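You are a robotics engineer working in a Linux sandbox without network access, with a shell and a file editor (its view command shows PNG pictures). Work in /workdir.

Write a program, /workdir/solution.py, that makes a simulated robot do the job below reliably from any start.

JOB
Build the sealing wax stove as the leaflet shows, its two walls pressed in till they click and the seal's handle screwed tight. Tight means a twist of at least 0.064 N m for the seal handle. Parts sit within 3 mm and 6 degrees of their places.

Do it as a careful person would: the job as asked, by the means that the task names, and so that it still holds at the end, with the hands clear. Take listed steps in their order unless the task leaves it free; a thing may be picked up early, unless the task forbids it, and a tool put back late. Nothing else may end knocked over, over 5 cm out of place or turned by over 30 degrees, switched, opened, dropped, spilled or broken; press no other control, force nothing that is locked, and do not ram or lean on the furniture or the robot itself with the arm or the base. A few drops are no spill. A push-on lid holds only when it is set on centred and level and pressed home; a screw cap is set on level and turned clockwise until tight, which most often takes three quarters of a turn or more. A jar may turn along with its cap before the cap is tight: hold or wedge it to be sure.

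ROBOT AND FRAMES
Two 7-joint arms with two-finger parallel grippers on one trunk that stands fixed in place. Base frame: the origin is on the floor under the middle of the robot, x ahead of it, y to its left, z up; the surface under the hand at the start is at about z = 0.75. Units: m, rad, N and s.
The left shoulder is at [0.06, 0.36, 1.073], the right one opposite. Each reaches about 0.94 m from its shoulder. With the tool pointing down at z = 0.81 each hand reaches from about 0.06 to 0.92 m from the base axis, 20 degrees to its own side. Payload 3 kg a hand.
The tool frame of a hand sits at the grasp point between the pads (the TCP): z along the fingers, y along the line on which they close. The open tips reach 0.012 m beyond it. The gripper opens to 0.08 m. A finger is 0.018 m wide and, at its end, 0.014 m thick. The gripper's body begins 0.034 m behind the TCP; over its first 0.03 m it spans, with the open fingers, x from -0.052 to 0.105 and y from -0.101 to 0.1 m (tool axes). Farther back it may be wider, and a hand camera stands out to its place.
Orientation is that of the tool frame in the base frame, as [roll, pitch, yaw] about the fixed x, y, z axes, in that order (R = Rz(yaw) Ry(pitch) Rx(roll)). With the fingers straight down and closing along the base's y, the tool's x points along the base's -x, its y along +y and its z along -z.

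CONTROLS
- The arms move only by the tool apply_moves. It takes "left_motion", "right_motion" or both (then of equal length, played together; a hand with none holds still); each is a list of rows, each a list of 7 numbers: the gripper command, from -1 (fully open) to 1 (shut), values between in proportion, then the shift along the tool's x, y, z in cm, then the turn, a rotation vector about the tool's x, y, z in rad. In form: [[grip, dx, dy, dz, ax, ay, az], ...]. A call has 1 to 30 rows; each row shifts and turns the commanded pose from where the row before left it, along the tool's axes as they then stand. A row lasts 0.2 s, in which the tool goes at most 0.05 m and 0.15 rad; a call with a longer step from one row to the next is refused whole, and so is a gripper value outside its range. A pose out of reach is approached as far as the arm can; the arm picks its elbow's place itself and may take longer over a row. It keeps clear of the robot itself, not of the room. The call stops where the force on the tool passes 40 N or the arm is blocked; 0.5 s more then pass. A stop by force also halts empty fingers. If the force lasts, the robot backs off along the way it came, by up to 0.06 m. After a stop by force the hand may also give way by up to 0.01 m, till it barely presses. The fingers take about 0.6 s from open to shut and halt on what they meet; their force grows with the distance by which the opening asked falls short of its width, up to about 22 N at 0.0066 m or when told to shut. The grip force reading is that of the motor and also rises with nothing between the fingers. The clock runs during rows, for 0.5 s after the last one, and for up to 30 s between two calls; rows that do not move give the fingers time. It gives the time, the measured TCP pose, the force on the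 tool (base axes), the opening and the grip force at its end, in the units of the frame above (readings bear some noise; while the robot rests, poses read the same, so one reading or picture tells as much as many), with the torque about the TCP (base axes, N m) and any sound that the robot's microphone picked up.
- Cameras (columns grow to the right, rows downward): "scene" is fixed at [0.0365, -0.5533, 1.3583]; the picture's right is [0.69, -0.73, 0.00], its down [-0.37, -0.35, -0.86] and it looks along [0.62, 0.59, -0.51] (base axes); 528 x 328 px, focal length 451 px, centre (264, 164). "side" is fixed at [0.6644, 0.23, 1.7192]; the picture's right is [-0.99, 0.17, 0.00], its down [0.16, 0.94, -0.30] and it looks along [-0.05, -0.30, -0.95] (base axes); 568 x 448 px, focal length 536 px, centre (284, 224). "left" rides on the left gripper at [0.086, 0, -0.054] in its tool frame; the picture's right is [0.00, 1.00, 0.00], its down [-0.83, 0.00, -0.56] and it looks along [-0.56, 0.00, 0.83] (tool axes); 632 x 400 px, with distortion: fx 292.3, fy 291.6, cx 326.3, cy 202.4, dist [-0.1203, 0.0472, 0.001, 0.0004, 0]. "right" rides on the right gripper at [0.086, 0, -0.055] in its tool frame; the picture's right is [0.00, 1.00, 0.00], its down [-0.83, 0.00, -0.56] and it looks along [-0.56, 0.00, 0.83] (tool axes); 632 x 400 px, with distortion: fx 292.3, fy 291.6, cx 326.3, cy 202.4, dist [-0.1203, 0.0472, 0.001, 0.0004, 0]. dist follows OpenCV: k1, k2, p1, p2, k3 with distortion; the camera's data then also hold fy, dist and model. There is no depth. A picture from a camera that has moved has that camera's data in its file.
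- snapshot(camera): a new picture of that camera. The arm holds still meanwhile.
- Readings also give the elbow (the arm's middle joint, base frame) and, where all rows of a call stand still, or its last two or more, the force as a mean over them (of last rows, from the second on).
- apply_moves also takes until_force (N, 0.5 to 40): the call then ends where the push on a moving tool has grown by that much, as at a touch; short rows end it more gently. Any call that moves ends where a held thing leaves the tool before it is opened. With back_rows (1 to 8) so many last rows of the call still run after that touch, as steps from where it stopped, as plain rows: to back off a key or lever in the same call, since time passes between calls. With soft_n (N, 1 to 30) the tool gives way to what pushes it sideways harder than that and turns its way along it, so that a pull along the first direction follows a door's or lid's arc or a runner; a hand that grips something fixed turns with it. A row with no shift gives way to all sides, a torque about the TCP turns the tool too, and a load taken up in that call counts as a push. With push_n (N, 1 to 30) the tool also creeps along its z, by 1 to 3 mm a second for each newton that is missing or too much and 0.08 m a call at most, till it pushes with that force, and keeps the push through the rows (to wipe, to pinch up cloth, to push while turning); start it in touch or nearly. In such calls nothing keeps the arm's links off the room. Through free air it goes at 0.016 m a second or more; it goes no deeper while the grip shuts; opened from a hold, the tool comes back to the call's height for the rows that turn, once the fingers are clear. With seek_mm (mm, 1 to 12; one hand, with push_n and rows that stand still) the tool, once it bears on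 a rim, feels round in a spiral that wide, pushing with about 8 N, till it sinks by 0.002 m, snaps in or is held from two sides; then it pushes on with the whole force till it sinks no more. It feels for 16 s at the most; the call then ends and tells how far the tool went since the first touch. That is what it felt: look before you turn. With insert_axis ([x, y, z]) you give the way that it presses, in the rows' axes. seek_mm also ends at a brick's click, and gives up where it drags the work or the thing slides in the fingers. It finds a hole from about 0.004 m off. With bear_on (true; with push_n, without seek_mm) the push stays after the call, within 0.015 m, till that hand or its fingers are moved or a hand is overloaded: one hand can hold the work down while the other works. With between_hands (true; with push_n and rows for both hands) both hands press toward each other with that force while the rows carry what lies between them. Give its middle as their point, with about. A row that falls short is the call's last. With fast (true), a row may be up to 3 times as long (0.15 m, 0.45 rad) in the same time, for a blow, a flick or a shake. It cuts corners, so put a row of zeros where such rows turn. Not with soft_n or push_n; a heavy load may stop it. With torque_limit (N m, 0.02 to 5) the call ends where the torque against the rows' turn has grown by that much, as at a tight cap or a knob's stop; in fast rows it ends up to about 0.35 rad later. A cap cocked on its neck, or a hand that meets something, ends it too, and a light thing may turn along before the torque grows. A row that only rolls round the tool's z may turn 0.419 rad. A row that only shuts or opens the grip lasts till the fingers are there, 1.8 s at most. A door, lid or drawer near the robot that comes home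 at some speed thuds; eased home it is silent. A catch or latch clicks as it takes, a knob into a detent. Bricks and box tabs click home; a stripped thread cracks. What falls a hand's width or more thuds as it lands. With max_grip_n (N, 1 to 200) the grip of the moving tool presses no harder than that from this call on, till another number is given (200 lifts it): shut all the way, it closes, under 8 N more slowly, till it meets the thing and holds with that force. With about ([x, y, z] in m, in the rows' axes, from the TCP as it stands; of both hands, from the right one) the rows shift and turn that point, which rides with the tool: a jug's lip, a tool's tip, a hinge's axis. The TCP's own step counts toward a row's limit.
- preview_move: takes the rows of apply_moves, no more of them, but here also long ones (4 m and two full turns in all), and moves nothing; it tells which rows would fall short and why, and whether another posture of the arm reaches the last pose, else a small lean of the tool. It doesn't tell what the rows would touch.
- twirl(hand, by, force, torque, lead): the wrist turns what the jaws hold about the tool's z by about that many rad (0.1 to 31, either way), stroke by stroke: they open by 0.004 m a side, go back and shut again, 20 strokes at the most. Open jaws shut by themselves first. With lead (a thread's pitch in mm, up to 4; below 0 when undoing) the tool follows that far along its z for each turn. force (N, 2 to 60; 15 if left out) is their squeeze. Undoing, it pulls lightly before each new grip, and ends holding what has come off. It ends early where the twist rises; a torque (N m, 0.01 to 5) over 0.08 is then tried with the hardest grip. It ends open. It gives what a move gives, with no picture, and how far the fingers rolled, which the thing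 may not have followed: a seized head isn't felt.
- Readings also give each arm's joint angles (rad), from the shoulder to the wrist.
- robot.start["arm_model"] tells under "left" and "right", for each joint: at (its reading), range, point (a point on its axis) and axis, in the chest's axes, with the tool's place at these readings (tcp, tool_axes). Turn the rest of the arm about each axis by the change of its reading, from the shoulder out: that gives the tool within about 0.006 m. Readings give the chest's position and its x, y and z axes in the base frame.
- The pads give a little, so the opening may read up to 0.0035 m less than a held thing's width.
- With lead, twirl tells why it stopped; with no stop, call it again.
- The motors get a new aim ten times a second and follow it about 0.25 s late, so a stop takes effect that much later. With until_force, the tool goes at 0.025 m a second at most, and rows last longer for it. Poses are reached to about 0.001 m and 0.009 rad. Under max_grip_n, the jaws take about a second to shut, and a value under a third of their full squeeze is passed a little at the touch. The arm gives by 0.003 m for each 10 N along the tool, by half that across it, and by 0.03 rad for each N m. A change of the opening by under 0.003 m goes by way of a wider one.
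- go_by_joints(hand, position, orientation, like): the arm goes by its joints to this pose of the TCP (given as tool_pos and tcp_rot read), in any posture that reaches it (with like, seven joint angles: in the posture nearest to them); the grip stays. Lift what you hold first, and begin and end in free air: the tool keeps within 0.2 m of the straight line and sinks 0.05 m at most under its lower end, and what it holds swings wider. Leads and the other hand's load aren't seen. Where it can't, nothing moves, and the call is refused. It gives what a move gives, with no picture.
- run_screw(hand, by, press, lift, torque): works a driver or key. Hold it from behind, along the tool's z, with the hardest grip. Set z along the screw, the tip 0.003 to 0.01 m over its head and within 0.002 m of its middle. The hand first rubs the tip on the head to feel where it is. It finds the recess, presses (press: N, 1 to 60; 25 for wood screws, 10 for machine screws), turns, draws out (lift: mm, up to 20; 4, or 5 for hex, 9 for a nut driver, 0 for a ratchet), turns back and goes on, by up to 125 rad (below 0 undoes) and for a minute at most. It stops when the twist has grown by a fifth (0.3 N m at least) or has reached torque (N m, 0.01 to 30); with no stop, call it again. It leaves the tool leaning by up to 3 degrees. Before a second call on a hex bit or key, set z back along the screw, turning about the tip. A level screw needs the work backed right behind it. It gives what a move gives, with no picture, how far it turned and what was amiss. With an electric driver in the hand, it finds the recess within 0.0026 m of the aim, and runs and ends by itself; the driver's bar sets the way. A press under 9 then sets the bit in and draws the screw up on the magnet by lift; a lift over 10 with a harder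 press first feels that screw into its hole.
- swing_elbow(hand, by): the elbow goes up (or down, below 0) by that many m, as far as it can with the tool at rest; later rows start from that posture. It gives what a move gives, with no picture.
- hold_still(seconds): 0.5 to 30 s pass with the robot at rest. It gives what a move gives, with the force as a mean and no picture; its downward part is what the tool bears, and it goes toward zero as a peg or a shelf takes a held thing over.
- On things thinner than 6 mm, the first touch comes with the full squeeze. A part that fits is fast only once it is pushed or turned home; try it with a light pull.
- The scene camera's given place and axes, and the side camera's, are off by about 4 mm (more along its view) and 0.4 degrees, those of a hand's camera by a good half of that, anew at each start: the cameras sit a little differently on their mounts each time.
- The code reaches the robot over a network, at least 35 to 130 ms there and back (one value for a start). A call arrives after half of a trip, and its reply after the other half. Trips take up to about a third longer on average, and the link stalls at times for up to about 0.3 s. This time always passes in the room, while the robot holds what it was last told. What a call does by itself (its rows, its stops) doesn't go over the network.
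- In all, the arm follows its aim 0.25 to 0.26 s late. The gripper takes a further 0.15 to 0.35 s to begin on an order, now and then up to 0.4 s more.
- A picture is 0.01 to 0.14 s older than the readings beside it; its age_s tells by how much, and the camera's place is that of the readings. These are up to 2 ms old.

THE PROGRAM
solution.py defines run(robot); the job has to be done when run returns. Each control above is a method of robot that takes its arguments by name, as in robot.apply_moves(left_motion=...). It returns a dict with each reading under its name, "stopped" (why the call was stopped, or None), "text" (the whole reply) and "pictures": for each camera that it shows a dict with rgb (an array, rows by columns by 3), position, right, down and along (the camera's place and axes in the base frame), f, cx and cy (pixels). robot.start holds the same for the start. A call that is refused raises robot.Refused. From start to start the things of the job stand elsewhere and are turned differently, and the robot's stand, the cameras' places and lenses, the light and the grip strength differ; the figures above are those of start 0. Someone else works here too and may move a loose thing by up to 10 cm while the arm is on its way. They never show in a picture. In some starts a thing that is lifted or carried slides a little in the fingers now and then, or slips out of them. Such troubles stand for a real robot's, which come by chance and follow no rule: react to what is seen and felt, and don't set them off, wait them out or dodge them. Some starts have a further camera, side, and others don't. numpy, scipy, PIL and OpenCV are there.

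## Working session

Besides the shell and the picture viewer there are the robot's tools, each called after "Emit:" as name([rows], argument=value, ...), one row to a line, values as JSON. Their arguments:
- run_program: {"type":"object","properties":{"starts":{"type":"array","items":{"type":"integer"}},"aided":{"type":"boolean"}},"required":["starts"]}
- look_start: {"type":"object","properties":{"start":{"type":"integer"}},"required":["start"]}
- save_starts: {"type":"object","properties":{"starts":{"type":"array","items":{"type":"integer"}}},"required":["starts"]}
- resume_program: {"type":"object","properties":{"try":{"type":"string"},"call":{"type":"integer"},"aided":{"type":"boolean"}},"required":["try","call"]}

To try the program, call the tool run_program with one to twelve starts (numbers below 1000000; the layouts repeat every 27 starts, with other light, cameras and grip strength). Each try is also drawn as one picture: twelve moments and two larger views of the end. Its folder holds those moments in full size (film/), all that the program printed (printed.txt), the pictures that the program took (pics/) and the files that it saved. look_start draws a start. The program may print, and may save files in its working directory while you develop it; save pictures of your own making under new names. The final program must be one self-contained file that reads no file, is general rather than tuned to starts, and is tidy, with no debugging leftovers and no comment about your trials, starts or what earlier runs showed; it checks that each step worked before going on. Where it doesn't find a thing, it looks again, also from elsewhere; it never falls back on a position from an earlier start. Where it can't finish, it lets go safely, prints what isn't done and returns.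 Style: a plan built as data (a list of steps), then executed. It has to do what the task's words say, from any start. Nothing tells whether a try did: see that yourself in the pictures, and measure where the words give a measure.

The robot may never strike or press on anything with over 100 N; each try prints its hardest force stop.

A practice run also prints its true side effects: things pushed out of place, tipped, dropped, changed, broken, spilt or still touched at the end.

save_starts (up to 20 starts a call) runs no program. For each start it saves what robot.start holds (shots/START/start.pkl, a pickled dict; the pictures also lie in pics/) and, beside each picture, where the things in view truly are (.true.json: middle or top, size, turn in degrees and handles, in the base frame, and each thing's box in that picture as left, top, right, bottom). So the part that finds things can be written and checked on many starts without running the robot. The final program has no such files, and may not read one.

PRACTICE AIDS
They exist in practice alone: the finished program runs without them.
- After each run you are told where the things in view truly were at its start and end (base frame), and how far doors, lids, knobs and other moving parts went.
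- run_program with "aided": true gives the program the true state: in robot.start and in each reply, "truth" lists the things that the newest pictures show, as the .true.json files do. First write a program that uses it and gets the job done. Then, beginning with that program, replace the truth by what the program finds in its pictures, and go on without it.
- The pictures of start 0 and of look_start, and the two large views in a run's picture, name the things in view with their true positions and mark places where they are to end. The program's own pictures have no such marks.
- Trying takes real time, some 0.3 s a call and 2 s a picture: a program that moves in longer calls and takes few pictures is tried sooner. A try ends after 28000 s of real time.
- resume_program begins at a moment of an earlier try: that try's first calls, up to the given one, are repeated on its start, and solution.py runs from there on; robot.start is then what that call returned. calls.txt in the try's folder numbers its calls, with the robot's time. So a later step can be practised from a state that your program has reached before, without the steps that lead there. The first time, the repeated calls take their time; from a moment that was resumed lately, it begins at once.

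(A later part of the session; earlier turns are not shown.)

```bash
cd /workdir; sed -n 1,620p /tmp/final.py
```

```text
"""Builds the sealing wax stove.

Every part has a measured shape. The hand cameras find each part by fitting its shape to
their pictures, a planner picks a grasp that is free and in reach at both ends, and the part
is felt into its seat and checked there before the next step begins. Units are m, rad and N;
shapes are given in mm.
"""
import collections
import contextlib
import functools
import itertools
import math
import re
from dataclasses import dataclass

import cv2
import numpy as np
from scipy.spatial.transform import Rotation

MM = 0.001
DEG = math.pi / 180
X, Y, Z = np.eye(3)


class Trouble(Exception):
    """A step did not go as it should."""


class Missing(Trouble):
    """A thing was not found, though it was looked for from all sides."""


# ---------------------------------------------------------------------------- poses

def pose(position=(0, 0, 0), turn=(0, 0, 0)):
    """A 4 x 4 pose from a position and a rotation vector."""
    matrix = np.eye(4)
    matrix[:3, :3] = cv2.Rodrigues(np.array(turn, float))[0]
    matrix[:3, 3] = position
    return matrix


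def inverse(matrix):
    return np.linalg.inv(matrix)


def carry(matrix, points):
    """Points of a frame, given in the frame in which its pose is given."""
    return points @ matrix[:3, :3].T + matrix[:3, 3]


def turn_of(matrix):
    return Rotation.from_matrix(matrix[:3, :3]).as_rotvec()


def shifted(matrix, shift):
    return pose(shift) @ matrix


def nudged(matrix, shift, turn):
    """The pose shifted, and turned about its own origin, along the outer frame's axes."""
    result = pose(turn=turn) @ matrix
    result[:3, 3] = matrix[:3, 3] + shift
    return result


def length(vector):
    return float(np.linalg.norm(vector))


def dot(a, b):
    return a[..., 0] * b[..., 0] + a[..., 1] * b[..., 1] + a[..., 2] * b[..., 2]


def unit(vectors):
    return vectors / (np.sqrt(dot(vectors, vectors))[..., None] + 1e-12)


def angle_between(a, b):
    return math.acos(np.clip(a @ b, -1, 1))


def apart(a, b):
    """Distance and angle between two poses."""
    return length(a[:3, 3] - b[:3, 3]), length(turn_of(inverse(a) @ b))


def is_near(a, b, distance, angle):
    return all(np.less(apart(a, b), (distance, angle)))


def spins(count):
    return [pose(turn=Z * 2 * math.pi * k / count) for k in range(count)]


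DOWN = pose(turn=Y * math.pi)


# ---------------------------------------------------------------------------- shapes

def regular(sides):
    """A regular outline whose sides lie at distance 1 from its middle."""
    angles = np.arange(sides) * 2 * math.pi / sides
    return np.c_[np.cos(angles), np.sin(angles)] / math.cos(math.pi / sides)


ROUND, HEXAGON = regular(48), regular(6)
WELL, HOLE = "open at the top", "open at both ends"


class Solid:
    """A convex outline, scaled to the given size at each of a row of heights."""

    def __init__(self, outline, levels, at=(0, 0), hollow=None):
        self.outline, self.hollow, self.at = outline, hollow, np.array(at) * MM
        self.heights, self.sizes = np.transpose(levels) * MM
        self.low, self.high = -np.inf if hollow is HOLE else self.heights[0], np.inf if hollow else self.heights[-1]
        along = np.roll(outline, -1, 0) - outline
        self.sides = along[:, ::-1] * (1, -1) / np.hypot(*along.T)[:, None]
        self.offsets = (self.sides * outline).sum(1)
        self.corners = np.dstack([self.sizes[:, None, None] * outline + self.at,
                                  np.repeat(self.heights[:, None], len(outline), 1)])

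    def distance(self, points):
        """Roughly the distance from the surface; below zero inside."""
        x, y, z = points[..., 0] - self.at[0], points[..., 1] - self.at[1], points[..., 2]
        size = np.interp(z, self.heights, self.sizes)
        result = np.maximum(self.low - z, z - self.high)
        if self.outline is ROUND:
            return np.maximum(result, np.hypot(x, y) - size)
        for (nx, ny), offset in zip(self.sides, self.offsets):
            result = np.maximum(result, nx * x + ny * y - size * offset)
        return result

    def edges(self, grain):
        """Rows of (point, direction, normal, normal of the other face) along all edges."""
        corners, after = self.corners, np.roll(self.corners, -1, 1)
        faces = unit(np.cross(after[:-1] - corners[:-1], corners[1:] - corners[:-1]))
        cap = np.broadcast_to(Z, faces[:1].shape)
        capped = np.vstack([-cap, -faces, cap] if self.hollow else [-cap, faces, cap])
        rings = np.stack([corners, after, capped[:-1], capped[1:]], 2)
        ribs = np.stack([corners[:-1], corners[1:], capped[1:-1], np.roll(capped[1:-1], 1, 1)], 2)
        rows = []
        for start, end, one, other in np.vstack([rings, ribs]).reshape(-1, 4, 3):
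            count = max(1, round(length(end - start) / grain))
            rows += [(start + (k + 0.5) / count * (end - start), unit(end - start), one, other)
                     for k in range(count)]
        return np.array(rows)


def block(size_x, size_y, low, high, at=(0, 0), hollow=None):
    outline = np.array([(1, 1), (-1, 1), (-1, -1), (1, -1)]) * (size_x / 2, size_y / 2)
    return Solid(outline, [(low, 1), (high, 1)], at, hollow)


def drum(radius, low, high, at=(0, 0), hollow=None):
    return Solid(ROUND, [(low, radius), (high, radius)], at, hollow)


class Shape:
    """Solids less hollows, with sample points on their edges and on their skin.

    Its colour is that of the coat, except within the solids named as patches.
    """

    def __init__(self, *solids, grain=2.5, coat=None, **patches):
        self.solids, self.coats, self.patches, grain = solids, [coat, *patches], patches, grain * MM
        corners = np.vstack([solid.corners.reshape(-1, 3) for solid in solids])
        low, high = corners.min(0), corners.max(0)
        self.middle, self.radius = (low + high) / 2, length(high - low) / 2

        edges = np.vstack([solid.edges(grain) for solid in solids])
        outside = self.distance(edges[:, 0] + 0.4 * MM * unit(edges[:, 2] + edges[:, 3])) > 0
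        self.edges = edges[outside & (self.distance(edges[:, 0]) < 0.2 * MM)]
        self.sharp = ((self.edges[:, 2] * self.edges[:, 3]).sum(1) < math.cos(35 * DEG)) \
            | (self.coat_at(self.edges[:, 0] + 1e-5 * Z) != self.coat_at(self.edges[:, 0] - 1e-5 * Z))

        ticks = [np.linspace(a + 1e-4, b - 1e-4, 2 + int((b - a) / (1.5 * grain)))
                 for a, b in zip(low, high)]
        cells = np.stack(np.meshgrid(*ticks), -1).reshape(-1, 3)
        cells = cells[abs(self.distance(cells)) < 0.75 * grain]
        normals = unit(np.stack([self.distance(cells + 1e-5 * axis) - self.distance(cells)
                                 for axis in (X, Y, Z)], -1))
        skin = cells - self.distance(cells)[:, None] * normals
        outer = self.distance(skin + 0.5 * MM * normals) > 0
        self.skin, self.normals = skin[outer], normals[outer]
        self.points = np.vstack([self.skin, self.edges[self.sharp, 0]])

    def filled(self):
        """The shape without its hollows."""
        return Shape(*[solid for solid in self.solids if not solid.hollow], grain=self.radius / MM / 24)

    def coat_at(self, points):
        """The index of the colour at each point."""
        result = np.zeros(len(points), int)
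        for index, patch in enumerate(self.patches.values(), 1):
            result[patch.distance(points) <= 0] = index
        return result

    def distance(self, points):
        result = np.full(points.shape[:-1], np.inf)
        for solid in self.solids:
            gap = solid.distance(points)
            result = np.maximum(result, -gap) if solid.hollow else np.minimum(result, gap)
        return result


TABLE_TOP, BOARD_TOP, SLAB_TOP = 0.75, 0.7587, 0.7783
TABLE = Shape(block(3000, 3000, -50, 0), grain=300)
BOARD = Shape(block(560, 220, -8.7, 0), grain=12, coat="blue")
RESTS = Shape(block(70, 30, 0, 8, (-205, -55)), grain=4, coat="wood")
RAILS = Shape(*[block(5.5, 30, 0, 10, (x, 56)) for x in (-242.3, -225.7, -182.3, -165.7)], grain=3, coat="wood")
SLAB = Shape(block(196, 100, -19.6, 0),
             block(10.8, 46.8, -8, 0.1, (-79, 0), WELL), block(10.8, 46.8, -8, 0.1, (-5, 0), WELL),
             drum(19.7, -5.5, 0.1, (-42, 0), WELL), drum(16.7, -6, 0.1, (62, 24), WELL),
             Solid(HEXAGON, [(-6, 13), (0.1, 13)], (62, -24), WELL), grain=4, coat="grey")
LIGHT = Shape(Solid(ROUND, [(0, 18.2), (16, 19.2)]), white=drum(20, 15.7, 17))
WALL = Shape(block(9.95, 45.5, 0, 52), block(7, 19.5, 52, 57.5), coat="walnut")
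WALLED_SLAB = Shape(*SLAB.solids, *[block(*size, (x, 0)) for x in (-79, -5)
                                    for size in ((9.95, 45.5, -8, 44), (7, 19.5, 44, 49.5))], grain=3)
HOB = Shape(block(95.5, 49.6, 0, 4), drum(17.3, -0.1, 4.1, hollow=HOLE),
            block(8.7, 21.5, -0.1, 4.1, (-37, 0), HOLE), block(8.7, 21.5, -0.1, 4.1, (37, 0), HOLE),
            coat="slate")
PAN = Shape(Solid(ROUND, [(0, 13.4), (11, 16.8)]), drum(20.5, 11, 21), block(7, 26.5, 13.3, 20, (0, -32.2)),
            Solid(ROUND, [(2, 12.3), (10.2, 15), (11.8, 18.3), (21.1, 18.3)], hollow=WELL),
            coat="copper", walnut=block(9, 27, 12, 21, (0, -34.2)))
PAN_GRIP = Shape(block(7, 24, 13.3, 20, (0, -33.5)), grain=1.5, coat="walnut")
POT = Shape(Solid(ROUND, [(0.3, 15.6), (7, 15.8), (19, 15.8), (29, 15.8)]),
            crimson=drum(17, 0, 7), label=drum(17, 7, 19), tin=drum(17, 28.7, 30))
HEAD = Shape(Solid(HEXAGON, [(1.2, 12.4), (14, 12.4)]), Solid(ROUND, [(14, 3.6), (21, 3.6), (23.2, 2.9)]),
             grain=2, coat="brass")
HANDLE = Shape(Solid(ROUND, [(0, 10.4), (11.5, 10.5), (17.6, 7.3), (26, 7.3), (42, 12.4), (55.7, 12.4),
                             (62, 9)]), coat="maroon")
LEAFLET = Shape(block(420, 60, 0, 292, (0, 30)), grain=12)
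LEAFLET_FOOT = Shape(block(420, 1, 0, 50), grain=8, coat="grey")

PALM = Shape(block(56, 204, -100, -34), block(24, 38, -84, -46, (-41, 0)),
             block(37, 29, -82, -45, (92, 0)), block(50, 10, -100, -70, (52, 0)),
             drum(52, -250, -100), drum(40, -140, -108, (35, 35)), grain=7)
FINGER = Shape(block(18, 15.5, -8, 12, (0, 7.75)), block(19, 20, -16, -8, (0, 12)),
               block(21, 24, -34, -16, (0, 17)), grain=3)


@dataclass
class Body:
    """A shape at a pose."""
    shape: Shape
    pose: np.ndarray

    @property
    def middle(self):
        return carry(self.pose, self.shape.middle)

    @property
    def centred(self):
        return self.pose @ pose(self.shape.middle)

    @property
    def tilt(self):
        return angle_between(self.pose[:3, 2], Z)

    def levelled(self):
        """The body, set upright about its middle."""
        centred = nudged(self.centred, 0, unit(np.cross(self.pose[:3, 2], Z)) * self.tilt)
        return Body(self.shape, centred @ pose(-self.shape.middle))

    def gap_to(self, other):
        """How far this body's skin is from that of another of its shape, whatever their symmetry."""
        gap = abs(other.distance(carry(self.pose, self.shape.points))).max()
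        return gap + 2 * MM * length(self.pose[:3, 2] - other.pose[:3, 2])

    def distance(self, points):
        near = np.linalg.norm(points - self.middle, axis=-1) < self.shape.radius + 0.02
        result = np.full(near.shape, 0.02)
        if near.any():
            result[near] = self.shape.distance(carry(inverse(self.pose), points[near]))
        return result


def hand(tool, opening):
    return [Body(PALM, tool), *fingers(tool, opening)]


def fingers(tool, opening):
    return [Body(FINGER, tool @ side @ pose(Y * opening / 2)) for side in spins(2)]


def points_of(bodies):
    return np.vstack([carry(body.pose, body.shape.points) for body in bodies])


def clearance(points, bodies):
    return min([float(body.distance(points).min()) for body in bodies], default=1.0)


def room(movers, bodies):
    """The least distance between two sets of bodies; beyond 20 mm it is not told exactly."""
    near = [body for body in bodies if body.shape.radius < 0.15
            and any(length(body.middle - mover.middle) < body.shape.radius + mover.shape.radius for mover in movers)]
    return min(clearance(points_of(movers), bodies), clearance(points_of(near), movers) if near else 1.0)


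# ---------------------------------------------------------------------------- the job

@dataclass(frozen=True)
class Grip:
    """A way to close on a part.

    width, low, high: the part's width there, and the heights between which it is that wide (mm)
    bearings: the angles from the part's y axis at which it works (degrees, up to a half turn)
    handicap: what it costs more than the best way
    shoulder: a height that the finger tips must stay above (mm)
    play: how far beside the part's axis the pads still find a flat face (mm)
    offset: how far from that axis the middle between the pads is, where one reaches into a hole (mm)
    """
    width: float
    low: float
    high: float
    bearings: tuple = tuple(range(0, 180, 15))
    handicap: float = 0
    shoulder: float = -math.inf
    play: float = 0
    offset: float = 0


@dataclass(frozen=True)
class Kind:
    """What the hands need to know of a part.

    tilts: the tilts at which it can rest, in degrees
    symmetry: in how many ways round it fits its seat
    slack: the tilt, in degrees, from which it settles by itself when let go
    """
    shape: Shape
    tilts: tuple
    symmetry: int
    slack: float
    grips: tuple


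SIDE_WALL = Kind(WALL, (0, 90), 2, 0, (Grip(10, 32, 50, (90,)), Grip(46, 32, 50, (0,), 1, play=3)))
KINDS = {
    "tea light": Kind(LIGHT, (0, 90), 24, 35, (Grip(38.2, 4, 16),)),
    "first wall": SIDE_WALL,
    "second wall": SIDE_WALL,
    "hob": Kind(HOB, (0,), 2, 10, (Grip(50, 0, 4, (0,), play=15), Grip(33, 0, 4, (90,), 6, offset=31.3))),
    "pan": Kind(PAN, (0, 180, 90), 1, 25, (Grip(41, 11, 21, tuple(range(45, 136, 15))),)),
    "pot": Kind(POT, (0, 90, 180), 24, 25, (Grip(32, 1, 29),)),
    "seal head": Kind(HEAD, (0, 135, 90), 6, 40, (Grip(24.8, 1.2, 14, (0, 60, 120), play=4),
                                                  Grip(7.2, 15, 22, tuple(range(0, 180, 30)), 1, 15.3),
                                                  Grip(28.6, 1.2, 14, (30, 90, 150), 2))),
    "seal handle": Kind(HANDLE, (0, 87, 180), 24, 0, (Grip(24.8, 41, 51),)),
}


@dataclass(frozen=True)
class Step:
    """A part, the body that takes it, its place on that body and how deep it sits there (mm),
    how it is made fast (not at all, by a "click" or by a "screw"), how much of that depth it is
    left to slide by its own weight, since a stiff hand would lever the walls out, and the parts
    that it hides and keeps in their places."""
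    part: str
    host: str
    place: tuple
    depth: float
    fastening: str = ""
    slide: float = 0
    covers: tuple = ()


WALLS = ("first wall", "second wall")
PLAN = [
    Step("tea light", "slab", (-42, 0, -5.5), 5.5),
    Step("first wall", "slab", (-5, 0, -8), 8, "click"),
    Step("second wall", "slab", (-79, 0, -8), 8, "click"),
    Step("hob", "slab", (-42, 0, 44), 6, slide=5.5, covers=("tea light", *WALLS)),
    Step("pan", "hob", (0, 0, -7), 11, slide=5.5),
    Step("pot", "slab", (62, 24, -6), 6),
    Step("seal head", "slab", (62, -24, -6), 6),
    Step("seal handle", "seal head", (0, 0, 14.5), 8.5, "screw", covers=("seal head",)),
]


# ---------------------------------------------------------------------------- searching

CHANCE = np.random.default_rng(0)
MARKS = ("white", "slate", "walnut", "maroon", "crimson", "copper", "brass")
STONE_COLOURED = (LIGHT, HOB)
SURE, LIKELY = 0.5, 0.33
FREE_SPREAD = np.array([4 * MM, 4 * MM, 2 * MM, 0.15, 0.15, 0.25])
LEVEL_SPREAD = FREE_SPREAD * (1, 1, 1, 0, 0, 1)
FLAT = np.array([1, 1, 0, 0, 0, 0])
YAW = np.array([0, 0, 0, 0, 0, 1])


def grid(frame, x_range, y_range, step=4 * MM):
    """Points that fill a rectangle in the plane of a frame."""
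    x, y = np.meshgrid(np.arange(*x_range, step), np.arange(*y_range, step))
    return carry(frame, np.dstack([x, y, 0 * x]))


def spread_out(turns, vectors, middles=None):
    """Each vector under each rotation, shifted by that rotation's middle if there is one."""
    result = (np.float32(turns).reshape(-1, 3) @ np.float32(vectors).T).reshape(len(turns), 3, len(vectors))
    return (result if middles is None else result + np.float32(middles)[..., None]).transpose(0, 2, 1)


def ground(points, scene):
    """The height of the highest flat top under each point."""
    heights = np.full(points.shape[:-1], TABLE_TOP, np.float32)
    for body in scene:
        if body.shape in (BOARD, RESTS, SLAB, WALL, HOB) and body.tilt < 3 * DEG:
            half = body.shape.solids[0].corners[-1, 0] - body.shape.middle
            back, top = np.float32(inverse(body.centred)), body.middle[2] + half[2]
            x, y = (abs(dot(points, row) + row[3]) for row in back[:2])
            heights[(x < half[0]) & (y < half[1]) & (heights < top) & (points[..., 2] > top - 2 * half[2] - 0.02)] = top
    return heights


class Finder:
    """Looks for one shape in some pictures, by its colours, its edges and the ways it can rest.

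    Many trial poses are rated at once, each given by the shape's middle and a rotation matrix.
    """

    def __init__(self, shape, views, scene, samples=200):
        self.shape, self.views, self.scene = shape, views, scene
        self.backdrop = functools.cache(lambda view: view.backdrop(scene))
        self.maps = {}
        hull = shape if shape is HOB else shape.filled
        chosen = CHANCE.permutation(np.flatnonzero([shape.coats[k] is not None for k in shape.coat_at(hull.skin)]))[:samples]
        self.skin, self.normals = hull.skin[chosen] - shape.middle, hull.normals[chosen]
        self.coat_of = shape.coat_at(hull.skin[chosen])
        self.rim = CHANCE.permutation(hull.points)[:350] - shape.middle
        chosen = CHANCE.permutation(len(shape.edges))[:400]
        self.edges, self.sharp = shape.edges[chosen], shape.sharp[chosen]

    def evidence(self, view):
        """For each coat a map, from -1 where the known bodies explain a pixel better than that
        coat does, to 1 where it is the other way round."""
        if view not in self.maps:
            known, telling = self.backdrop(view)
            own = [view.likeness(coat) + 0.3 if coat else known for coat in self.shape.coats]
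            least = np.float32([0 if coat == "tin" else -1 for coat in self.shape.coats])
            self.maps[view] = np.dstack([(coat - known) / (coat + known) * telling for coat in own]).clip(least)
        return self.maps[view]

    def spots(self, places, count=3):
        """The places of a grid at which a patch of the shape's own colour lies, best first."""
        colour = next(filter(None, self.shape.coats))
        heat, seen = np.zeros((2, *places.shape[:2]))
        for view in self.views:
            known, telling = self.backdrop(view)
            own, others = view.likeness(colour), sum(view.likeness(other) for other in MARKS if other != colour)
            share = own / (own + others + known) * telling
            size = round(0.022 * view.focal[0] / (view.camera[2, 3] - BOARD_TOP))
            patch = cv2.blur(cv2.blur(share, (size, size)), (size // 2,) * 2) - cv2.blur(share, (4 * size,) * 2)
            pixels = view.project(places)
            shown = view.holds(pixels) * sample(np.float32(telling), pixels)
            heat += sample(patch, pixels) * shown
            seen += shown
        heat /= seen + 0.5
        peaks = (heat == cv2.dilate(heat, np.ones((9, 9)))) & (heat > max(0.02, 0.3 * heat.max()))
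        return places[peaks][np.argsort(-heat[peaks])[:count]]

    def colour_fit(self, views, middles, turns):
        """For each pose the evidence within the shape's outline, and the size of that outline."""
        evidence, size = np.zeros((2, len(middles)))
        for view in views:
            back = inverse(view.camera)
            turned = back[:3, :3] @ turns
            points = spread_out(turned, self.skin, carry(back, middles))
            pixels = view.image_of(points)
            facing = np.maximum(-dot(spread_out(turned, self.normals), unit(points)), 0) * view.holds(pixels)
            maps = np.atleast_3d(sample(self.evidence(view), pixels))
            evidence += (maps[:, np.arange(len(self.skin)), self.coat_of] * facing).mean(1)
            size += facing.mean(1)
        return evidence, size

    def edge_fit(self, views, middles, turns):
        """For each pose how clear the pictures' edges are along those that face the cameras."""
        clear, count = np.zeros((2, len(middles)))
        for view in views:
            back = inverse(view.camera)
            turned = back[:3, :3] @ turns
            points = spread_out(turned, self.edges[:, 0] - self.shape.middle, carry(back, middles))
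            sight = -unit(points)
            one, other = (dot(spread_out(turned, self.edges[:, k]), sight) for k in (2, 3))
            shown = np.where(self.sharp, np.maximum(one, other) > 0, abs(one + other) < 0.35)
            pixels, normals = view.trace(points[shown], spread_out(turned, self.edges[:, 1])[shown])
            contrast = view.contrast(pixels, normals, soft=True) * view.holds(pixels)
            clear += np.bincount(shown.nonzero()[0], contrast / (contrast + 5), len(middles))
            count += shown.sum(1)
        return clear / (count + 5)

    def gaps(self, middles, turns):
        """For each pose the heights of the shape's points over the ground."""
        points = spread_out(turns, self.rim, middles)
        return points[..., 2] - ground(points, self.scene)

    def unrest(self, middles, turns):
        """For each pose, from 0 to 1, how far it is from resting on the ground."""
        gaps = self.gaps(middles, turns)
        lowest = np.argsort(gaps, axis=1)[:, :70]
        gaps, spokes = np.take_along_axis(gaps, lowest, 1), self.rim[lowest] @ turns.transpose(0, 2, 1)
        props = ROUND[::6] @ spokes[..., :2].transpose(0, 2, 1) > -1.5 * MM
        rocking = np.where(props, gaps[:, None], gaps[:, None, -1:]).min(2).max(1)
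        return 1 - np.exp(-np.maximum(np.maximum(-gaps[:, 2], 0) + np.maximum(rocking, 0) - MM, 0) / (4 * MM))

    def climb(self, rate, middles, turns, spread, axes=np.eye(3), keep=14, brood=24):
        """Improves the best of the poses by small random shifts and turns about the axes.
        Gives the few best bodies that differ from each other."""
        best = np.argsort(-rate(middles, turns))[:keep]
        middles, turns = middles[best], turns[best]
        for scale in np.geomspace(0.8, 0.12, 10):
            change = CHANCE.normal(size=(len(middles), brood, 6)) * spread * scale
            change[:, 0] = 0
            shift, turn = (change.reshape(-1, 2, 3) @ axes.T).transpose(1, 0, 2)
            middles = np.repeat(middles, brood, 0) + shift
            turns = Rotation.from_rotvec(turn).as_matrix() @ np.repeat(turns, brood, 0)
            scores = rate(middles, turns).reshape(-1, brood)
            best = (scores.argmax(1) + brood * np.arange(len(scores)))[np.argsort(-scores.max(1))]
            middles, turns = middles[best], turns[best]
        bodies = []
        for middle, turn in zip(middles, turns):
            body = Body(self.shape, pose(middle - turn @ self.shape.middle))
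            body.pose[:3, :3] = turn
            if len(bodies) < 3 and all(body.gap_to(other) > 2.5 * MM for other in bodies):
                bodies.append(body)
        return bodies

    def sweep(self, body, scatter, spread, axes=np.eye(3), colours=1.0, edges=2.0):
        """The few best bodies among those scattered round this one, whether they rest or not."""
        shift, turn = ((CHANCE.normal(size=(600, 6)) * scatter).reshape(-1, 2, 3) @ axes.T).transpose(1, 0, 2)
        middles, turns = body.middle + shift, Rotation.from_rotvec(turn).as_matrix() @ body.pose[:3, :3]
        size = self.colour_fit(self.views, middles[:50], turns[:50])[1].mean() + 0.02

        def rate(middles, turns):
            score = colours * self.colour_fit(self.views, middles, turns)[0] / size if colours else 0
            return score + (edges * self.edge_fit(self.views, middles, turns) if edges else 0)

        return self.climb(rate, middles, turns, spread, axes)

    def nearest_views(self, point):
        """The three nearest of the pictures that show the point."""
        views = [view for view in self.views if view.shows(point, self.scene)]
        return sorted(views, key=lambda view: length(view.camera[:3, 3] - point))[:3]

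    def merit(self, body):
        """How well colours and edges bear the body out, from 0 to 1."""
        views = self.nearest_views(body.middle)
        if not views:
            return 0.0
        evidence, size = self.colour_fit(views, body.middle[None], body.pose[None, :3, :3])
        rims = [view.cover([body], 9) & ~view.cover([body], 3) for view in views]
        spill = np.hstack([[0], *(self.evidence(view)[rim].max(1).clip(0) for view, rim in zip(views, rims))]).mean()
        colours, edges = evidence[0] / (size[0] + 0.02) - 2 * max(0, spill - 0.12), support(body, views, self.scene)
        if self.shape in STONE_COLOURED and colours > -0.8 and ground(body.middle[None], self.scene)[0] > SLAB_TOP - MM:
            return edges
        return math.sqrt(max(0, colours) * edges)

    def polish(self, body):
        """The body fitted to the edges. One that is almost upright is set level, and on the
        ground if the pictures allow that."""
        views = self.nearest_views(body.middle)
        body = refine(body, views, self.scene, FREE_SPREAD, (3, 2, 1.5))
        if not views or body.tilt > 6 * DEG:
            return body
        body = refine(body.levelled(), views, self.scene, LEVEL_SPREAD, (2, 1.5))
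        gap, sight = self.gaps(body.middle[None], body.pose[None, :3, :3]).min(), views[0].camera[:3, 3] - body.middle
        resting = refine(Body(self.shape, shifted(body.pose, -gap * sight / sight[2])), views, self.scene,
                         LEVEL_SPREAD * (1, 1, 0.05, 1, 1, 1), (4, 3, 2, 1.5))
        loss = support(body, views, self.scene) - support(resting, views, self.scene)
        return resting if MM < abs(gap) < 8 * MM and loss < 0.03 else body

    def trials(self, place, tilt, count):
        """Poses near the place that touch the ground, at about this tilt."""
        lean = CHANCE.normal(size=(count, 3)) * (1, 1, 0) * CHANCE.choice([0, 0.35], (count, 1))
        angles = np.c_[CHANCE.uniform(0, 360, count), np.full(count, tilt), 30 * CHANCE.integers(0, 12, count)]
        turns = (Rotation.from_rotvec(lean) * Rotation.from_euler("ZXZ", angles, degrees=True)).as_matrix()
        middles = place + CHANCE.normal(size=(count, 3)) * self.shape.radius * (0.3, 0.3, 0)
        middles[:, 2] -= self.gaps(middles, turns).min(1)
        return middles, turns

    def spin(self, pan, views):
        """The pan, spun about its axis till its grip lies where the pictures show it."""
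        grip, poses = Finder(PAN_GRIP, views, self.scene), pan.pose @ np.array(spins(120))
        trials = poses[:, :3] @ [*PAN_GRIP.middle, 1], poses[:, :3, :3]
        evidence, size = grip.colour_fit(views, *trials)
        return Body(PAN, poses[np.argmax(evidence / (size + 0.02) + grip.edge_fit(views, *trials))])

    def confirm(self, body):
        """The body fitted to the pictures, and its merit."""
        views = self.nearest_views(body.middle)
        bodies = map(self.polish, [body, self.spin(body, views)] if self.shape is PAN and views else [body])
        return max(((body, self.merit(body) - 0.01 * body.tilt) for body in bodies), key=lambda each: each[1])

    def search(self, places, tilts):
        for place in self.spots(places):
            yield self.fit(place, tilts)

    def comb(self, places):
        """Looks for the shape standing upright round each of the places, by its edges alone."""
        for place in places.reshape(-1, 3):
            yield self.confirm(self.sweep(Body(self.shape, pose(place)), 17 * MM * FLAT, 0.6 * FREE_SPREAD, colours=0)[0])

    def fit(self, place, tilts):
        """The best fitting body near the place, resting at about one of the tilts, and its merit."""
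        views, found = self.nearest_views(place), []
        for tilt in tilts if views else ():
            middles, turns = self.trials(place, tilt, 1500)
            evidence, sizes = self.colour_fit(views, middles, turns)
            size = sizes.mean() + 0.02
            best = np.argsort(0.3 * self.unrest(middles, turns) - evidence / size)[:300]

            def rate(middles, turns):
                return self.colour_fit(views, middles, turns)[0] / size \
                    + 2 * self.edge_fit(views, middles, turns) - 0.3 * self.unrest(middles, turns)
```

```bash
cd /workdir; sed -n 620,1130p /tmp/final.py
```

```text
            for body, merit in map(self.confirm, self.climb(rate, middles[best], turns[best], FREE_SPREAD)):
                found.append((body, merit * (1 - 0.25 * self.unrest(body.middle[None], body.pose[None, :3, :3])[0])))
            if max(merit for _, merit in found) > SURE + 0.06:
                break
        return max(found, key=lambda each: each[1], default=(None, 0.0))


# ---------------------------------------------------------------------------- pictures

# Each colour is a stretch in (warmth, redness) with a width, and a range of brightness. All
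# are logarithms, counted from the board's blue in the same picture.
COLOURS = {
    "blue": ((-0.15, -0.02), (0.2, 0.03), 0.06, (-2.0, 0.5)),
    "wood": ((0.98, -0.03), (1.35, -0.05), 0.045, (-1.5, 0.6)),
    "white": ((0.56, -0.02), (0.7, -0.03), 0.06, (0.35, 2.0)),
    "grey": ((0.45, 0.0), (0.72, 0.0), 0.06, (-0.4, 2.0)),
    "tin": ((0.45, 0.0), (0.72, 0.0), 0.06, (0.0, 2.0)),
    "slate": ((0.25, 0.05), (0.55, 0.07), 0.06, (-2.0, -0.2)),
    "walnut": ((0.75, 0.11), (1.12, 0.125), 0.045, (-2.0, -0.1)),
    "maroon": ((0.75, 0.33), (1.6, 0.42), 0.09, (-2.0, 0.3)),
    "crimson": ((0.5, 0.3), (1.6, 1.1), 0.2, (-2.0, 0.3)),
    "label": ((0.7, 0.08), (1.0, 0.4), 0.1, (-0.8, 2.0)),
    "copper": ((0.75, 0.1), (2.9, 0.0), 0.13, (-2.5, 2.0)),
    "brass": ((0.8, -0.14), (2.3, -1.0), 0.14, (-2.5, 2.0)),
}


def sample(image, pixels):
    """The image's values at these pixel positions."""
    flat = np.ascontiguousarray(pixels, np.float32).reshape(-1, 2)
    grid = np.resize(flat, (len(flat) // 1024 + 1, 1024, 2))
    values = cv2.remap(image, grid, None, cv2.INTER_LINEAR, borderMode=cv2.BORDER_REPLICATE)
    return values.reshape(-1, *image.shape[2:])[:len(flat)].reshape(pixels.shape[:-1] + image.shape[2:])


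class View:
    """A picture with its camera; a hand's picture also knows the fingers that it shows."""

    def __init__(self, picture, arm=None):
        self.arm, self.rgb = arm, picture["rgb"]
        self.given = pose(picture["position"])
        self.given[:3, :3] = Rotation.from_matrix(
            np.transpose([picture["right"], picture["down"], picture["along"]])).as_matrix()
        self.focal = float(picture["f"]), float(picture.get("fy", picture["f"]))
        self.centre = float(picture["cx"]), float(picture["cy"])
        self.lens = [float(term) for term in picture.get("dist", [0] * 5)]
        self.tool = arm.tool if arm else None
        self.fingers = fingers(arm.tool, arm.width) if arm else []
        image = cv2.GaussianBlur(self.rgb.astype(np.float32), (0, 0), 0.6)
        image *= 100 / np.median(image.mean(2))
        dx, dy = (cv2.Scharr(image, -1, *order) / 32 for order in ((1, 0), (0, 1)))
        self.slopes = np.dstack([(dx * dx).sum(2), (dx * dy).sum(2), (dy * dy).sum(2)])

    def tones(self):
        """Warmth, redness and brightness of each pixel, counted from the board's blue."""
        red, green, blue = cv2.split(np.log(cv2.GaussianBlur(self.rgb.astype(np.float32), (0, 0), 0.7) + 6))
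        tones = np.stack([red - blue, red + blue - 2 * green, green])
        lit = tones[:, green > 3.5]
        board = lit[:, lit[0] < min(-0.25, np.percentile(lit[0], 1.5) + 0.2)]
        return tones - np.float32(np.median(board, 1) if board.size > 3000 else (-0.53, -0.03, 4.7))[:, None, None]

    def likeness(self, colour):
        """How likely each pixel is on a thing of this colour."""
        (x0, y0), (x1, y1), width, (dark, bright) = COLOURS[colour]
        x, y, dx, dy = self.tones[0] - x0, self.tones[1] - y0, x1 - x0, y1 - y0
        at = np.clip((x * dx + y * dy) / (dx * dx + dy * dy), 0, 1)
        off = ((x - at * dx) ** 2 + (y - at * dy) ** 2) / width ** 2
        off += ((self.tones[2] - np.clip(self.tones[2], dark, bright)) / 0.15) ** 2
        return np.exp(-np.minimum(off, 60) / 2) / (width * (math.hypot(dx, dy) + 2.5 * width))

    def cover(self, bodies, grow, flatten=1):
        """The pixels that the bodies cover, with a border of so many pixels added or taken off."""
        mask = np.zeros(self.rgb.shape[:2], np.uint8)
        for body in bodies:
            points = carry(inverse(self.camera) @ body.pose, body.shape.points * (1, 1, flatten))
            points = points[points[:, 2] > 0.68 * np.hypot(points[:, 0], points[:, 1])]
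            if len(points):
                cv2.fillConvexPoly(mask, cv2.convexHull(self.image_of(points).astype(np.int32)), 1)
        change = cv2.dilate if grow > 0 else cv2.erode
        return change(mask, np.ones((2 * abs(grow) + 1,) * 2, np.uint8)) > 0

    def backdrop(self, scene):
        """How likely each pixel is on the known bodies, and which pixels can tell anything."""
        boards = [body for body in scene if body.shape is BOARD]
        known = 0.3 + self.likeness("wood") * ~self.cover(boards, -4, 0) + self.likeness("blue") * len(boards)
        for body in scene:
            if body.shape not in (TABLE, BOARD, LEAFLET) and (covered := self.cover([body], 3)).any():
                known += 4 * sum(self.likeness(coat) for coat in body.shape.coats if coat) * covered
        return known, ~self.cover(self.fingers + [body for body in scene if body.shape is LEAFLET], 4)

    @property
    def camera(self):
        return self.given @ self.arm.mount if self.arm else self.given

    def image_of(self, points):
        """Pixel positions of points given in the camera's frame."""
        depth = np.maximum(points[..., 2], 1e-3)
        x, y = points[..., 0] / depth, points[..., 1] / depth
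        k1, k2, p1, p2, k3 = self.lens
        r = np.minimum(x * x + y * y, 4)
        gain = 1 + r * (k1 + r * (k2 + r * k3))
        bent = [x * gain + 2 * p1 * x * y + p2 * (r + 2 * x * x),
                y * gain + 2 * p2 * x * y + p1 * (r + 2 * y * y)]
        return np.stack([f * at + c for f, at, c in zip(self.focal, bent, self.centre)], -1).clip(-1000, 2000)

    def project(self, points):
        return self.image_of(carry(inverse(self.camera), points))

    def holds(self, pixels):
        rows, columns = self.rgb.shape[:2]
        x, y = pixels[..., 0], pixels[..., 1]
        return (x > 6) & (x < columns - 7) & (y > 3) & (y < rows - 4)

    def hidden(self, points, bodies):
        """Which points lie behind one of the bodies or behind a finger."""
        eye = self.camera[:3, 3]
        rays, result = unit(eye - points), np.zeros(len(points), bool)
        for body in bodies + self.fingers:
            along = ((body.middle - points) * rays).sum(1)
            passing = np.linalg.norm(points + along[:, None] * rays - body.middle, axis=1)
            radius = body.shape.radius
            near = (passing < radius) & (along > -radius) & ~result
            if near.any():
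                steps = np.maximum(along[near] - radius, 0)[:, None] \
                    + np.arange(1.5 * MM, min(2 * radius, 0.12), 2 * MM)
                track = points[near, None] + steps[..., None] * rays[near, None]
                result[near] = (body.shape.distance(carry(inverse(body.pose), track)) < -0.25 * MM).any(1)
        return result

    def shows(self, point, scene):
        return bool(self.holds(self.project(point)) and not self.hidden(point[None], scene)[0])

    def outline(self, body, scene):
        """The body's edge samples that this picture should show."""
        edges = body.shape.edges
        sight = unit(carry(inverse(body.pose), self.camera[:3, 3]) - edges[:, 0])
        one, other = (edges[:, 2] * sight).sum(1), (edges[:, 3] * sight).sum(1)
        edges = edges[np.where(body.shape.sharp, np.maximum(one, other) > 0, one * other < 0)]
        points = carry(body.pose, edges[:, 0])
        shown = self.holds(self.project(points))
        return edges[shown][~self.hidden(points[shown], [body] + scene)]

    def lines(self, body):
        """The pixels on the edges that the body would show if nothing hid it."""
        edges = self.outline(body, [])
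        ends = self.project(carry(body.pose, edges[:, :1] + edges[:, 1:2] * [[-2 * MM], [2 * MM]]))
        return cv2.polylines(np.zeros(self.rgb.shape[:2], np.float32), np.int32(ends.round()), False, 1, 3)

    def trace(self, points, directions):
        """Pixel positions and picture normals of edges given in the camera's frame."""
        pixels = self.image_of(points)
        x, y = (self.image_of(points + 0.5 * MM * directions) - pixels).T
        return pixels, np.c_[y, -x] / (np.hypot(x, y)[:, None] + 1e-9)

    def soft_slopes(self):
        return cv2.GaussianBlur(self.slopes, (0, 0), 1.2)

    def contrast(self, pixels, normals, soft=False):
        """How steeply the picture changes along the normals, and not across them."""
        xx, xy, yy = np.moveaxis(sample(self.soft_slopes if soft else self.slopes, pixels), -1, 0)
        x, y = normals[..., 0], normals[..., 1]
        along = np.maximum(x * x * xx + 2 * x * y * xy + y * y * yy, 0)
        return np.maximum(np.sqrt(along) - 1.5 * np.sqrt(np.maximum(xx + yy - along, 0)), 0)

    def nearest_edges(self, pixels, normals, reach):
        """How far along each normal the picture has an edge, and how clear that edge is."""
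        steps = np.arange(-reach - 2, reach + 2.1, 0.5)
        profile = self.contrast(pixels[:, None] + steps[:, None] * normals[:, None], normals[:, None])
        clear = profile / (profile + 15)
        peaks = (profile >= np.roll(profile, 1, 1)) & (profile >= np.roll(profile, -1, 1))
        peaks[:, [0, -1]] = False
        merit = peaks * clear * np.exp(-0.5 * (steps / reach) ** 2)
        best = merit.argmax(1)
        top = profile[np.arange(len(best)), best]
        crest = np.maximum(profile - 0.6 * top[:, None], 0) * (abs(steps - steps[best, None]) < 1.6)
        found = merit.max(1) > 0
        return crest @ steps / (crest.sum(1) + 1e-9), found * top ** 2 / (top ** 2 + 25)


def align(shape, views, scene, model, spread, reaches):
    """Finds the numbers for which model(numbers, view), the shape's pose in the camera's frame,
    lays its edges on those of the pictures. Their spread says how far they may be from zero."""
    spread = np.array(spread, float)
    numbers, free = np.zeros(len(spread)), np.flatnonzero(spread)
    for reach in reaches if views else ():
        slopes, misses, weights = [], [], []
        for view in views:
            placed = model(numbers, view)
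            edges = view.outline(Body(shape, view.camera @ placed), scene)
            pixels, normals = view.trace(carry(placed, edges[:, 0]), edges[:, 1] @ placed[:3, :3].T)
            miss, weight = view.nearest_edges(pixels, normals, reach)
            moved = [view.image_of(carry(model(numbers + 1e-5 * step, view), edges[:, 0]))
                     for step in np.eye(len(spread))[free]]
            slopes.append(((np.array(moved) - pixels) * normals).sum(2).T / 1e-5)
            misses.append(miss)
            weights.append(weight)
        slopes, misses, weights = np.vstack(slopes), np.hstack(misses), np.hstack(weights)
        step, prior = np.zeros(len(free)), 1 / spread[free] ** 2
        for scale in (reach, reach / 2, reach / 3, reach / 3):
            trust = weights / (1 + ((misses - slopes @ step) / scale) ** 2) / reach ** 2
            step = np.linalg.solve(slopes.T @ (slopes * trust[:, None]) + np.diag(prior),
                                   slopes.T @ (trust * misses) - prior * numbers[free])
        numbers[free] += step
    return numbers


def refine(body, views, scene, spread, reaches=(5, 3, 2, 1.5, 1.5), axes=np.eye(3)):
    """The body, moved so that it fits the pictures; spread is for shifts and turns about the axes."""
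    centred, back = body.centred, pose(-body.shape.middle)

    def moved(numbers):
        return nudged(centred, axes @ numbers[:3], axes @ numbers[3:]) @ back

    def model(numbers, view):
        return inverse(view.camera) @ moved(numbers)

    return Body(body.shape, moved(align(body.shape, views, scene, model, spread, reaches)))


def support(body, views, scene):
    """The share of the body's edges that the pictures show where they should be.
    Those that the slab explains as well do not count."""
    shares = [[]]
    for view in views:
        edges, placed = view.outline(body, scene), inverse(view.camera) @ body.pose
        pixels, normals = view.trace(carry(placed, edges[:, 0]), edges[:, 1] @ placed[:3, :3].T)
        miss, weight = view.nearest_edges(pixels, normals, 1.5)
        own = sum((sample(view.lines(other), pixels) for other in scene if other.shape is SLAB), 0 * miss) < 0.5
        shares.append((weight / (1 + (miss / 0.9) ** 4))[own])
    shares = np.hstack(shares)
    return shares.sum() / (len(shares) + 5)


# ---------------------------------------------------------------------------- arms

CRUISE = TABLE_TOP + 0.098


class Listener:
    """Passes calls on to the robot and keeps the sounds that their replies tell of."""

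    def __init__(self, robot):
        self.robot, self.start, self.sounds = robot, robot.start, []

    def __getattr__(self, control):
        def call(**arguments):
            try:
                reply = getattr(self.robot, control)(**arguments)
            except self.robot.Refused as refusal:
                raise Trouble(f"{control} was refused: {refusal}") from refusal
            for line in reply["text"].splitlines():
                if line.startswith("heard"):
                    self.sounds += re.findall(r"[a-z]+", line)[1:]
            return reply
        return call


class Arm:
    """One arm: its readings, its kinematics and its plain moves."""

    LEAST_BEND = 0.75
    LOWEST_WRIST = TABLE_TOP + 0.13

    def __init__(self, robot, side):
        self.robot, self.side = robot, side
        self.outward = 1 if side == "left" else -1
        model = robot.start["arm_model"][side]
        chest = pose(robot.start["chest position"])
        chest[:3, :3] = np.transpose(robot.start["chest axes"])
        self.zero = np.array(model["at"])
        self.points = carry(chest, np.array(model["point"]))
        self.axes = unit(np.array(model["axis"]) @ chest[:3, :3].T)
        self.low, self.high = np.transpose(model["range"]) + [[0.12], [-0.12]]
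        self.low[3] = self.LEAST_BEND
        self.opening = 0.08
        self.mount = np.eye(4)
        self.held = None
        self.barred = []
        self.note(robot.start)
        self.first_tool = self.tool

    def note(self, reply):
        self.reply = reply
        self.tool = pose(reply[self.side + "_tool_pos"])
        self.tool[:3, :3] = Rotation.from_euler("xyz", reply[self.side + "_tcp_rot"]).as_matrix()
        self.joints = np.array(reply[self.side + "_joint angles"])
        self.force = np.array(reply[self.side + "_force"])
        self.width = reply[self.side + "_gripper_width"]
        return reply

    def load(self, tool):
        """The held part, if there is one, as it would be with the tool at this pose."""
        return [Body(self.held.shape, tool @ self.held.pose)] if self.held else []

    def hand_points(self, tool):
        return points_of(hand(tool, max(self.opening, self.width)) + self.load(tool))

    def raised(self, tool):
        """The pose, lifted till hand and load are above all loose things."""
        return shifted(tool, Z * max(0, CRUISE - self.hand_points(tool)[:, 2].min()))

    def forward(self, joints):
        """The tool's pose at these joint angles, and a point and the direction of each joint's axis."""
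        chain, points, axes = np.eye(4), np.empty((7, 3)), np.empty((7, 3))
        for k, angle in enumerate(joints - self.zero):
            points[k], axes[k] = carry(chain, self.points[k]), chain[:3, :3] @ self.axes[k]
            link = pose(turn=self.axes[k] * angle)
            link[:3, 3] = self.points[k] - link[:3, :3] @ self.points[k]
            chain = chain @ link
        return chain @ self.first_tool, points, axes

    def posture(self, goal):
        """Elbow-up joint angles that reach the pose with some room to spare, or None."""
        reach = goal[:3, 3] - 0.2 * goal[:3, 2] - self.points[0]
        if length(reach) > 0.84 or any(is_near(goal, tool, 0.05, 30 * DEG) for tool in self.barred):
            return None
        heading = -self.outward * math.atan2(reach[1], reach[0])
        joints = np.array([heading, 0.4, 0.0, 1.8, 0.0, 1.0, 0.0])
        roll = -self.outward * turn_of(inverse(self.forward(joints)[0]) @ goal)[2]
        joints[6] = (roll - self.low[6] + 0.4) % (2 * math.pi) + self.low[6] - 0.4
        for _ in range(40):
            joints = np.clip(joints, self.low, self.high)
            tool, points, axes = self.forward(joints)
            miss = np.r_[goal[:3, 3] - tool[:3, 3], turn_of(goal @ inverse(tool))]
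            if length(miss) < 1e-3:
                return joints if points[5, 2] > self.LOWEST_WRIST else None
            jacobian = np.hstack([np.cross(axes, tool[:3, 3] - points), axes]).T
            spread = jacobian.T @ np.linalg.inv(jacobian @ jacobian.T + 1e-4 * np.eye(6))
            wish = -0.5 * joints * [0, 0, 1, 0, 0.3, 0, 0]
            step = spread @ (miss - jacobian @ wish) + wish
            joints = joints + step * min(1.0, 0.5 / length(step))
        return None

    def bearing(self, tool):
        """The tool's position, its lean, and its yaw as counted within the wrist's range."""
        lean = unit(np.cross(-Z, tool[:3, 2])) * angle_between(-Z, tool[:3, 2])
        yaw = turn_of(pose(turn=-lean) @ tool @ DOWN)[2]
        reach = tool[:3, 3] - self.points[0]
        middle = math.atan2(reach[1], reach[0]) - self.outward * math.pi / 4
        return np.r_[tool[:3, 3], lean, middle + (yaw - middle + math.pi) % (2 * math.pi) - math.pi]

    def path(self, stations, pace=0.045):
        """One pose for each row on the way from here through the stations, with a halt at each."""
        poses = []
        for a, b in itertools.pairwise(map(self.bearing, [self.tool, *stations])):
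            change = b - a
            count = math.ceil(max(length(change[:3]) / pace, (length(change[3:6]) + abs(change[6])) / 0.14))
            for at in np.linspace(a, b, count + 1)[1:]:
                poses.append(pose(at[:3], at[3:6]) @ pose(turn=Z * at[6]) @ DOWN)
            poses += poses[-1:] * (length(change) > 5 * MM)
        return poses

    def rows(self, poses, still=0):
        steps = [inverse(a) @ b for a, b in itertools.pairwise([self.tool, *poses])] + [np.eye(4)] * still
        return [[1 - self.opening / 0.04, *map(float, step[:3, 3] * 100), *map(float, turn_of(step))]
                for step in steps]

    def play(self, rows, **options):
        """Runs the rows and tells why they were stopped, if they were."""
        for first in range(0, len(rows), 30):
            reply = self.note(self.robot.apply_moves(**{self.side + "_motion": rows[first:first + 30]}, **options))
            if reply["stopped"]:
                return reply["stopped"]
        return None

    def glide(self, goal, pace=0.02, **options):
        """Goes straight to a pose near by and tells why it was stopped, if it was."""
        return self.play(self.rows(self.path([goal], pace), still=1), **options)

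    def settle(self, goal):
        """Corrects the pose till it is close to the goal."""
        for _ in range(4):
            if length((self.tool - goal)[:2, 3]) > 0.45 * MM or apart(self.tool, goal)[1] > 0.5 * DEG:
                self.glide(nudged(goal, 0.3 * (self.tool - goal)[:3, 3], (0, 0, 0)))

    def can_follow(self, poses):
        rows = self.rows(poses)[:30]
        return not rows or "short" not in self.robot.preview_move(**{self.side + "_motion": rows})["text"]

    def set_opening(self, opening, **options):
        self.opening = min(opening, 0.08)
        self.play(self.rows([], still=1), **options)


# ---------------------------------------------------------------------------- moving about

EYE = np.array([0.086, 0, -0.054])


class Bench:
    """What is known to stand on the table, and the ways in which the hands move over it."""

    def __init__(self, robot):
        self.robot = robot
        self.arms = [Arm(robot, "left"), Arm(robot, "right")]
        self.bodies = {"table": Body(TABLE, pose(Z * TABLE_TOP))}
        self.heading = 0.0

    def scene(self, *without):
        return [body for name, body in self.bodies.items() if name not in without]

    def nearest_arm(self, point):
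        return min(self.arms, key=lambda arm: length(arm.points[0] - point))

    def gap(self, arm, tool):
        return clearance(arm.hand_points(tool), self.scene())

    def is_free(self, arm, poses, margin):
        points = arm.hand_points(np.eye(4))[::2]
        return all(clearance(carry(tool, points), self.scene()) > margin for tool in poses)

    def route(self, arm, goal):
        """A way to the goal, up, across and down, that is clear of all that is known, or None."""
        forward = pose(turn=Z * self.heading)[:3, 0]
        first, last = arm.raised(arm.tool), arm.raised(goal)
        margin = min(6 * MM, self.gap(arm, first) - MM)
        for rise, back in ((0, 0), (0.03, 0), (0.06, 0), (0.06, 0.06), (0.1, 0.12)):
            detour = [shifted(end, Z * rise - forward * back) for end in (first, last)]
            if self.is_free(arm, arm.path([first, *detour, last], 0.02)[len(arm.path([first], 0.02)):], margin):
                return arm.path([first, *detour, last, goal])
        return None

    def travel(self, arm, goal):
        """Takes the hand to a pose in free air. One that it can't get to is barred from later plans."""
        for other in self.arms:
            if other is not arm:
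                self.park(other)
        for attempt in range(3):
            if attempt == 1:
                arm.note(self.robot.swing_elbow(hand=arm.side, by=0.3))
            if attempt == 2:
                self.unwind(arm)
            poses = self.route(arm, goal)
            if poses is not None and (attempt == 2 or arm.can_follow(poses)):
                stopped = arm.play(arm.rows(poses, still=1))
                if stopped:
                    raise Trouble(f"the {arm.side} hand was {stopped}")
                if is_near(arm.tool, goal, 8 * MM, 3 * DEG):
                    return
        arm.barred.append(goal)
        raise Trouble(f"the {arm.side} hand does not get to its place")

    def rest_pose(self, arm):
        return pose((0.34, arm.outward * 0.58, TABLE_TOP + 0.27)) @ DOWN

    def unwind(self, arm):
        """Brings the arm back to its plain posture, away from the work."""
        rest = self.rest_pose(arm)
        clear = shifted(arm.tool, (min(0, 0.45 - arm.tool[0, 3]), 0, max(0, rest[2, 3] - arm.tool[2, 3])))
        arm.play(arm.rows(arm.path([arm.raised(arm.tool), clear])))
        arm.note(self.robot.go_by_joints(
            hand=arm.side, position=rest[:3, 3].tolist(), like=arm.posture(rest).tolist(),
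            orientation=Rotation.from_matrix(rest[:3, :3]).as_euler("xyz").tolist()))

    def park(self, arm):
        rest = self.rest_pose(arm)
        if apart(arm.tool, rest)[0] > 0.05:
            poses = self.route(arm, rest)
            if poses:
                arm.play(arm.rows(poses, still=1))
            if apart(arm.tool, rest)[0] > 0.05:
                self.unwind(arm)

    def vantage(self, arm, target, height=0.14, aside=0.0, turn=0.0):
        """A free pose in reach from which the hand's camera sees the target, or None."""
        offsets = (0.62, 0), (0.85, 0), (1.05, 8), (1.3, 18), (1.7, 28)
        for share, (back, pitch) in itertools.product((1, 0.5, 0), offsets):
            tool = pose(target, Z * (self.heading + share * turn)) \
                @ pose((-back * height, aside, height), -Y * pitch * DEG) @ DOWN @ pose(-EYE)
            tool = arm.raised(tool)
            if self.gap(arm, tool) > 12 * MM and arm.posture(tool) is not None:
                return tool
        return None

    def snap(self, arm):
        return View(self.robot.snapshot(camera=arm.side)["pictures"][arm.side], arm)

    def look(self, arm, target, stands):
        """Pictures of the target from those of the stands (height, aside, turn) that can be reached."""
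        views = []
        if not arm.held:
            arm.opening = 0.08
        for stand in stands:
            tool = self.vantage(arm, target, *stand)
            if tool is not None:
                self.travel(arm, tool)
                views.append(self.snap(arm))
        return views


# ---------------------------------------------------------------------------- finding things

SEARCH_ORDER = ("hob", "first wall", "second wall", "seal handle", "seal head", "pan", "pot", "tea light")
SURVEYS = (
    {"left": ((-0.2, -0.02), (-0.06, -0.02)), "right": ((0.36, -0.02), (0.2, -0.02), (0.05, -0.02))},
    {"left": ((-0.27, 0.05), (-0.1, -0.09)), "right": ((0.44, 0.05), (0.28, -0.09), (0.12, 0.05))},
    {"left": ((-0.27, -0.09), (-0.1, 0.05)), "right": ((0.44, -0.09), (0.28, 0.05), (0.12, -0.09))},
)
NEAR_AREA, WIDE_AREA = ((-0.29, 0.45), (-0.17, 0.135)), ((-0.38, 0.55), (-0.2, 0.24))
LEANING = 55
RACKS = {HOB: [(-205, -55, 8)], WALL: [(-174, 56, 0), (-234, 56, 0)]}
CLOSE_STANDS = ((0.14, 0.07, 0), (0.14, -0.07, 0))
OTHER_STANDS = ((0.17, 0, 50 * DEG), (0.17, 0, -50 * DEG))
WIDE_STANDS = ((0.27, 0.06, 0), (0.27, -0.06, 0))
MOUNT_SPREAD = (4 * MM, 4 * MM, 4 * MM, 0.008, 0.008, 0.025)


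def sits(name, body, seat):
```

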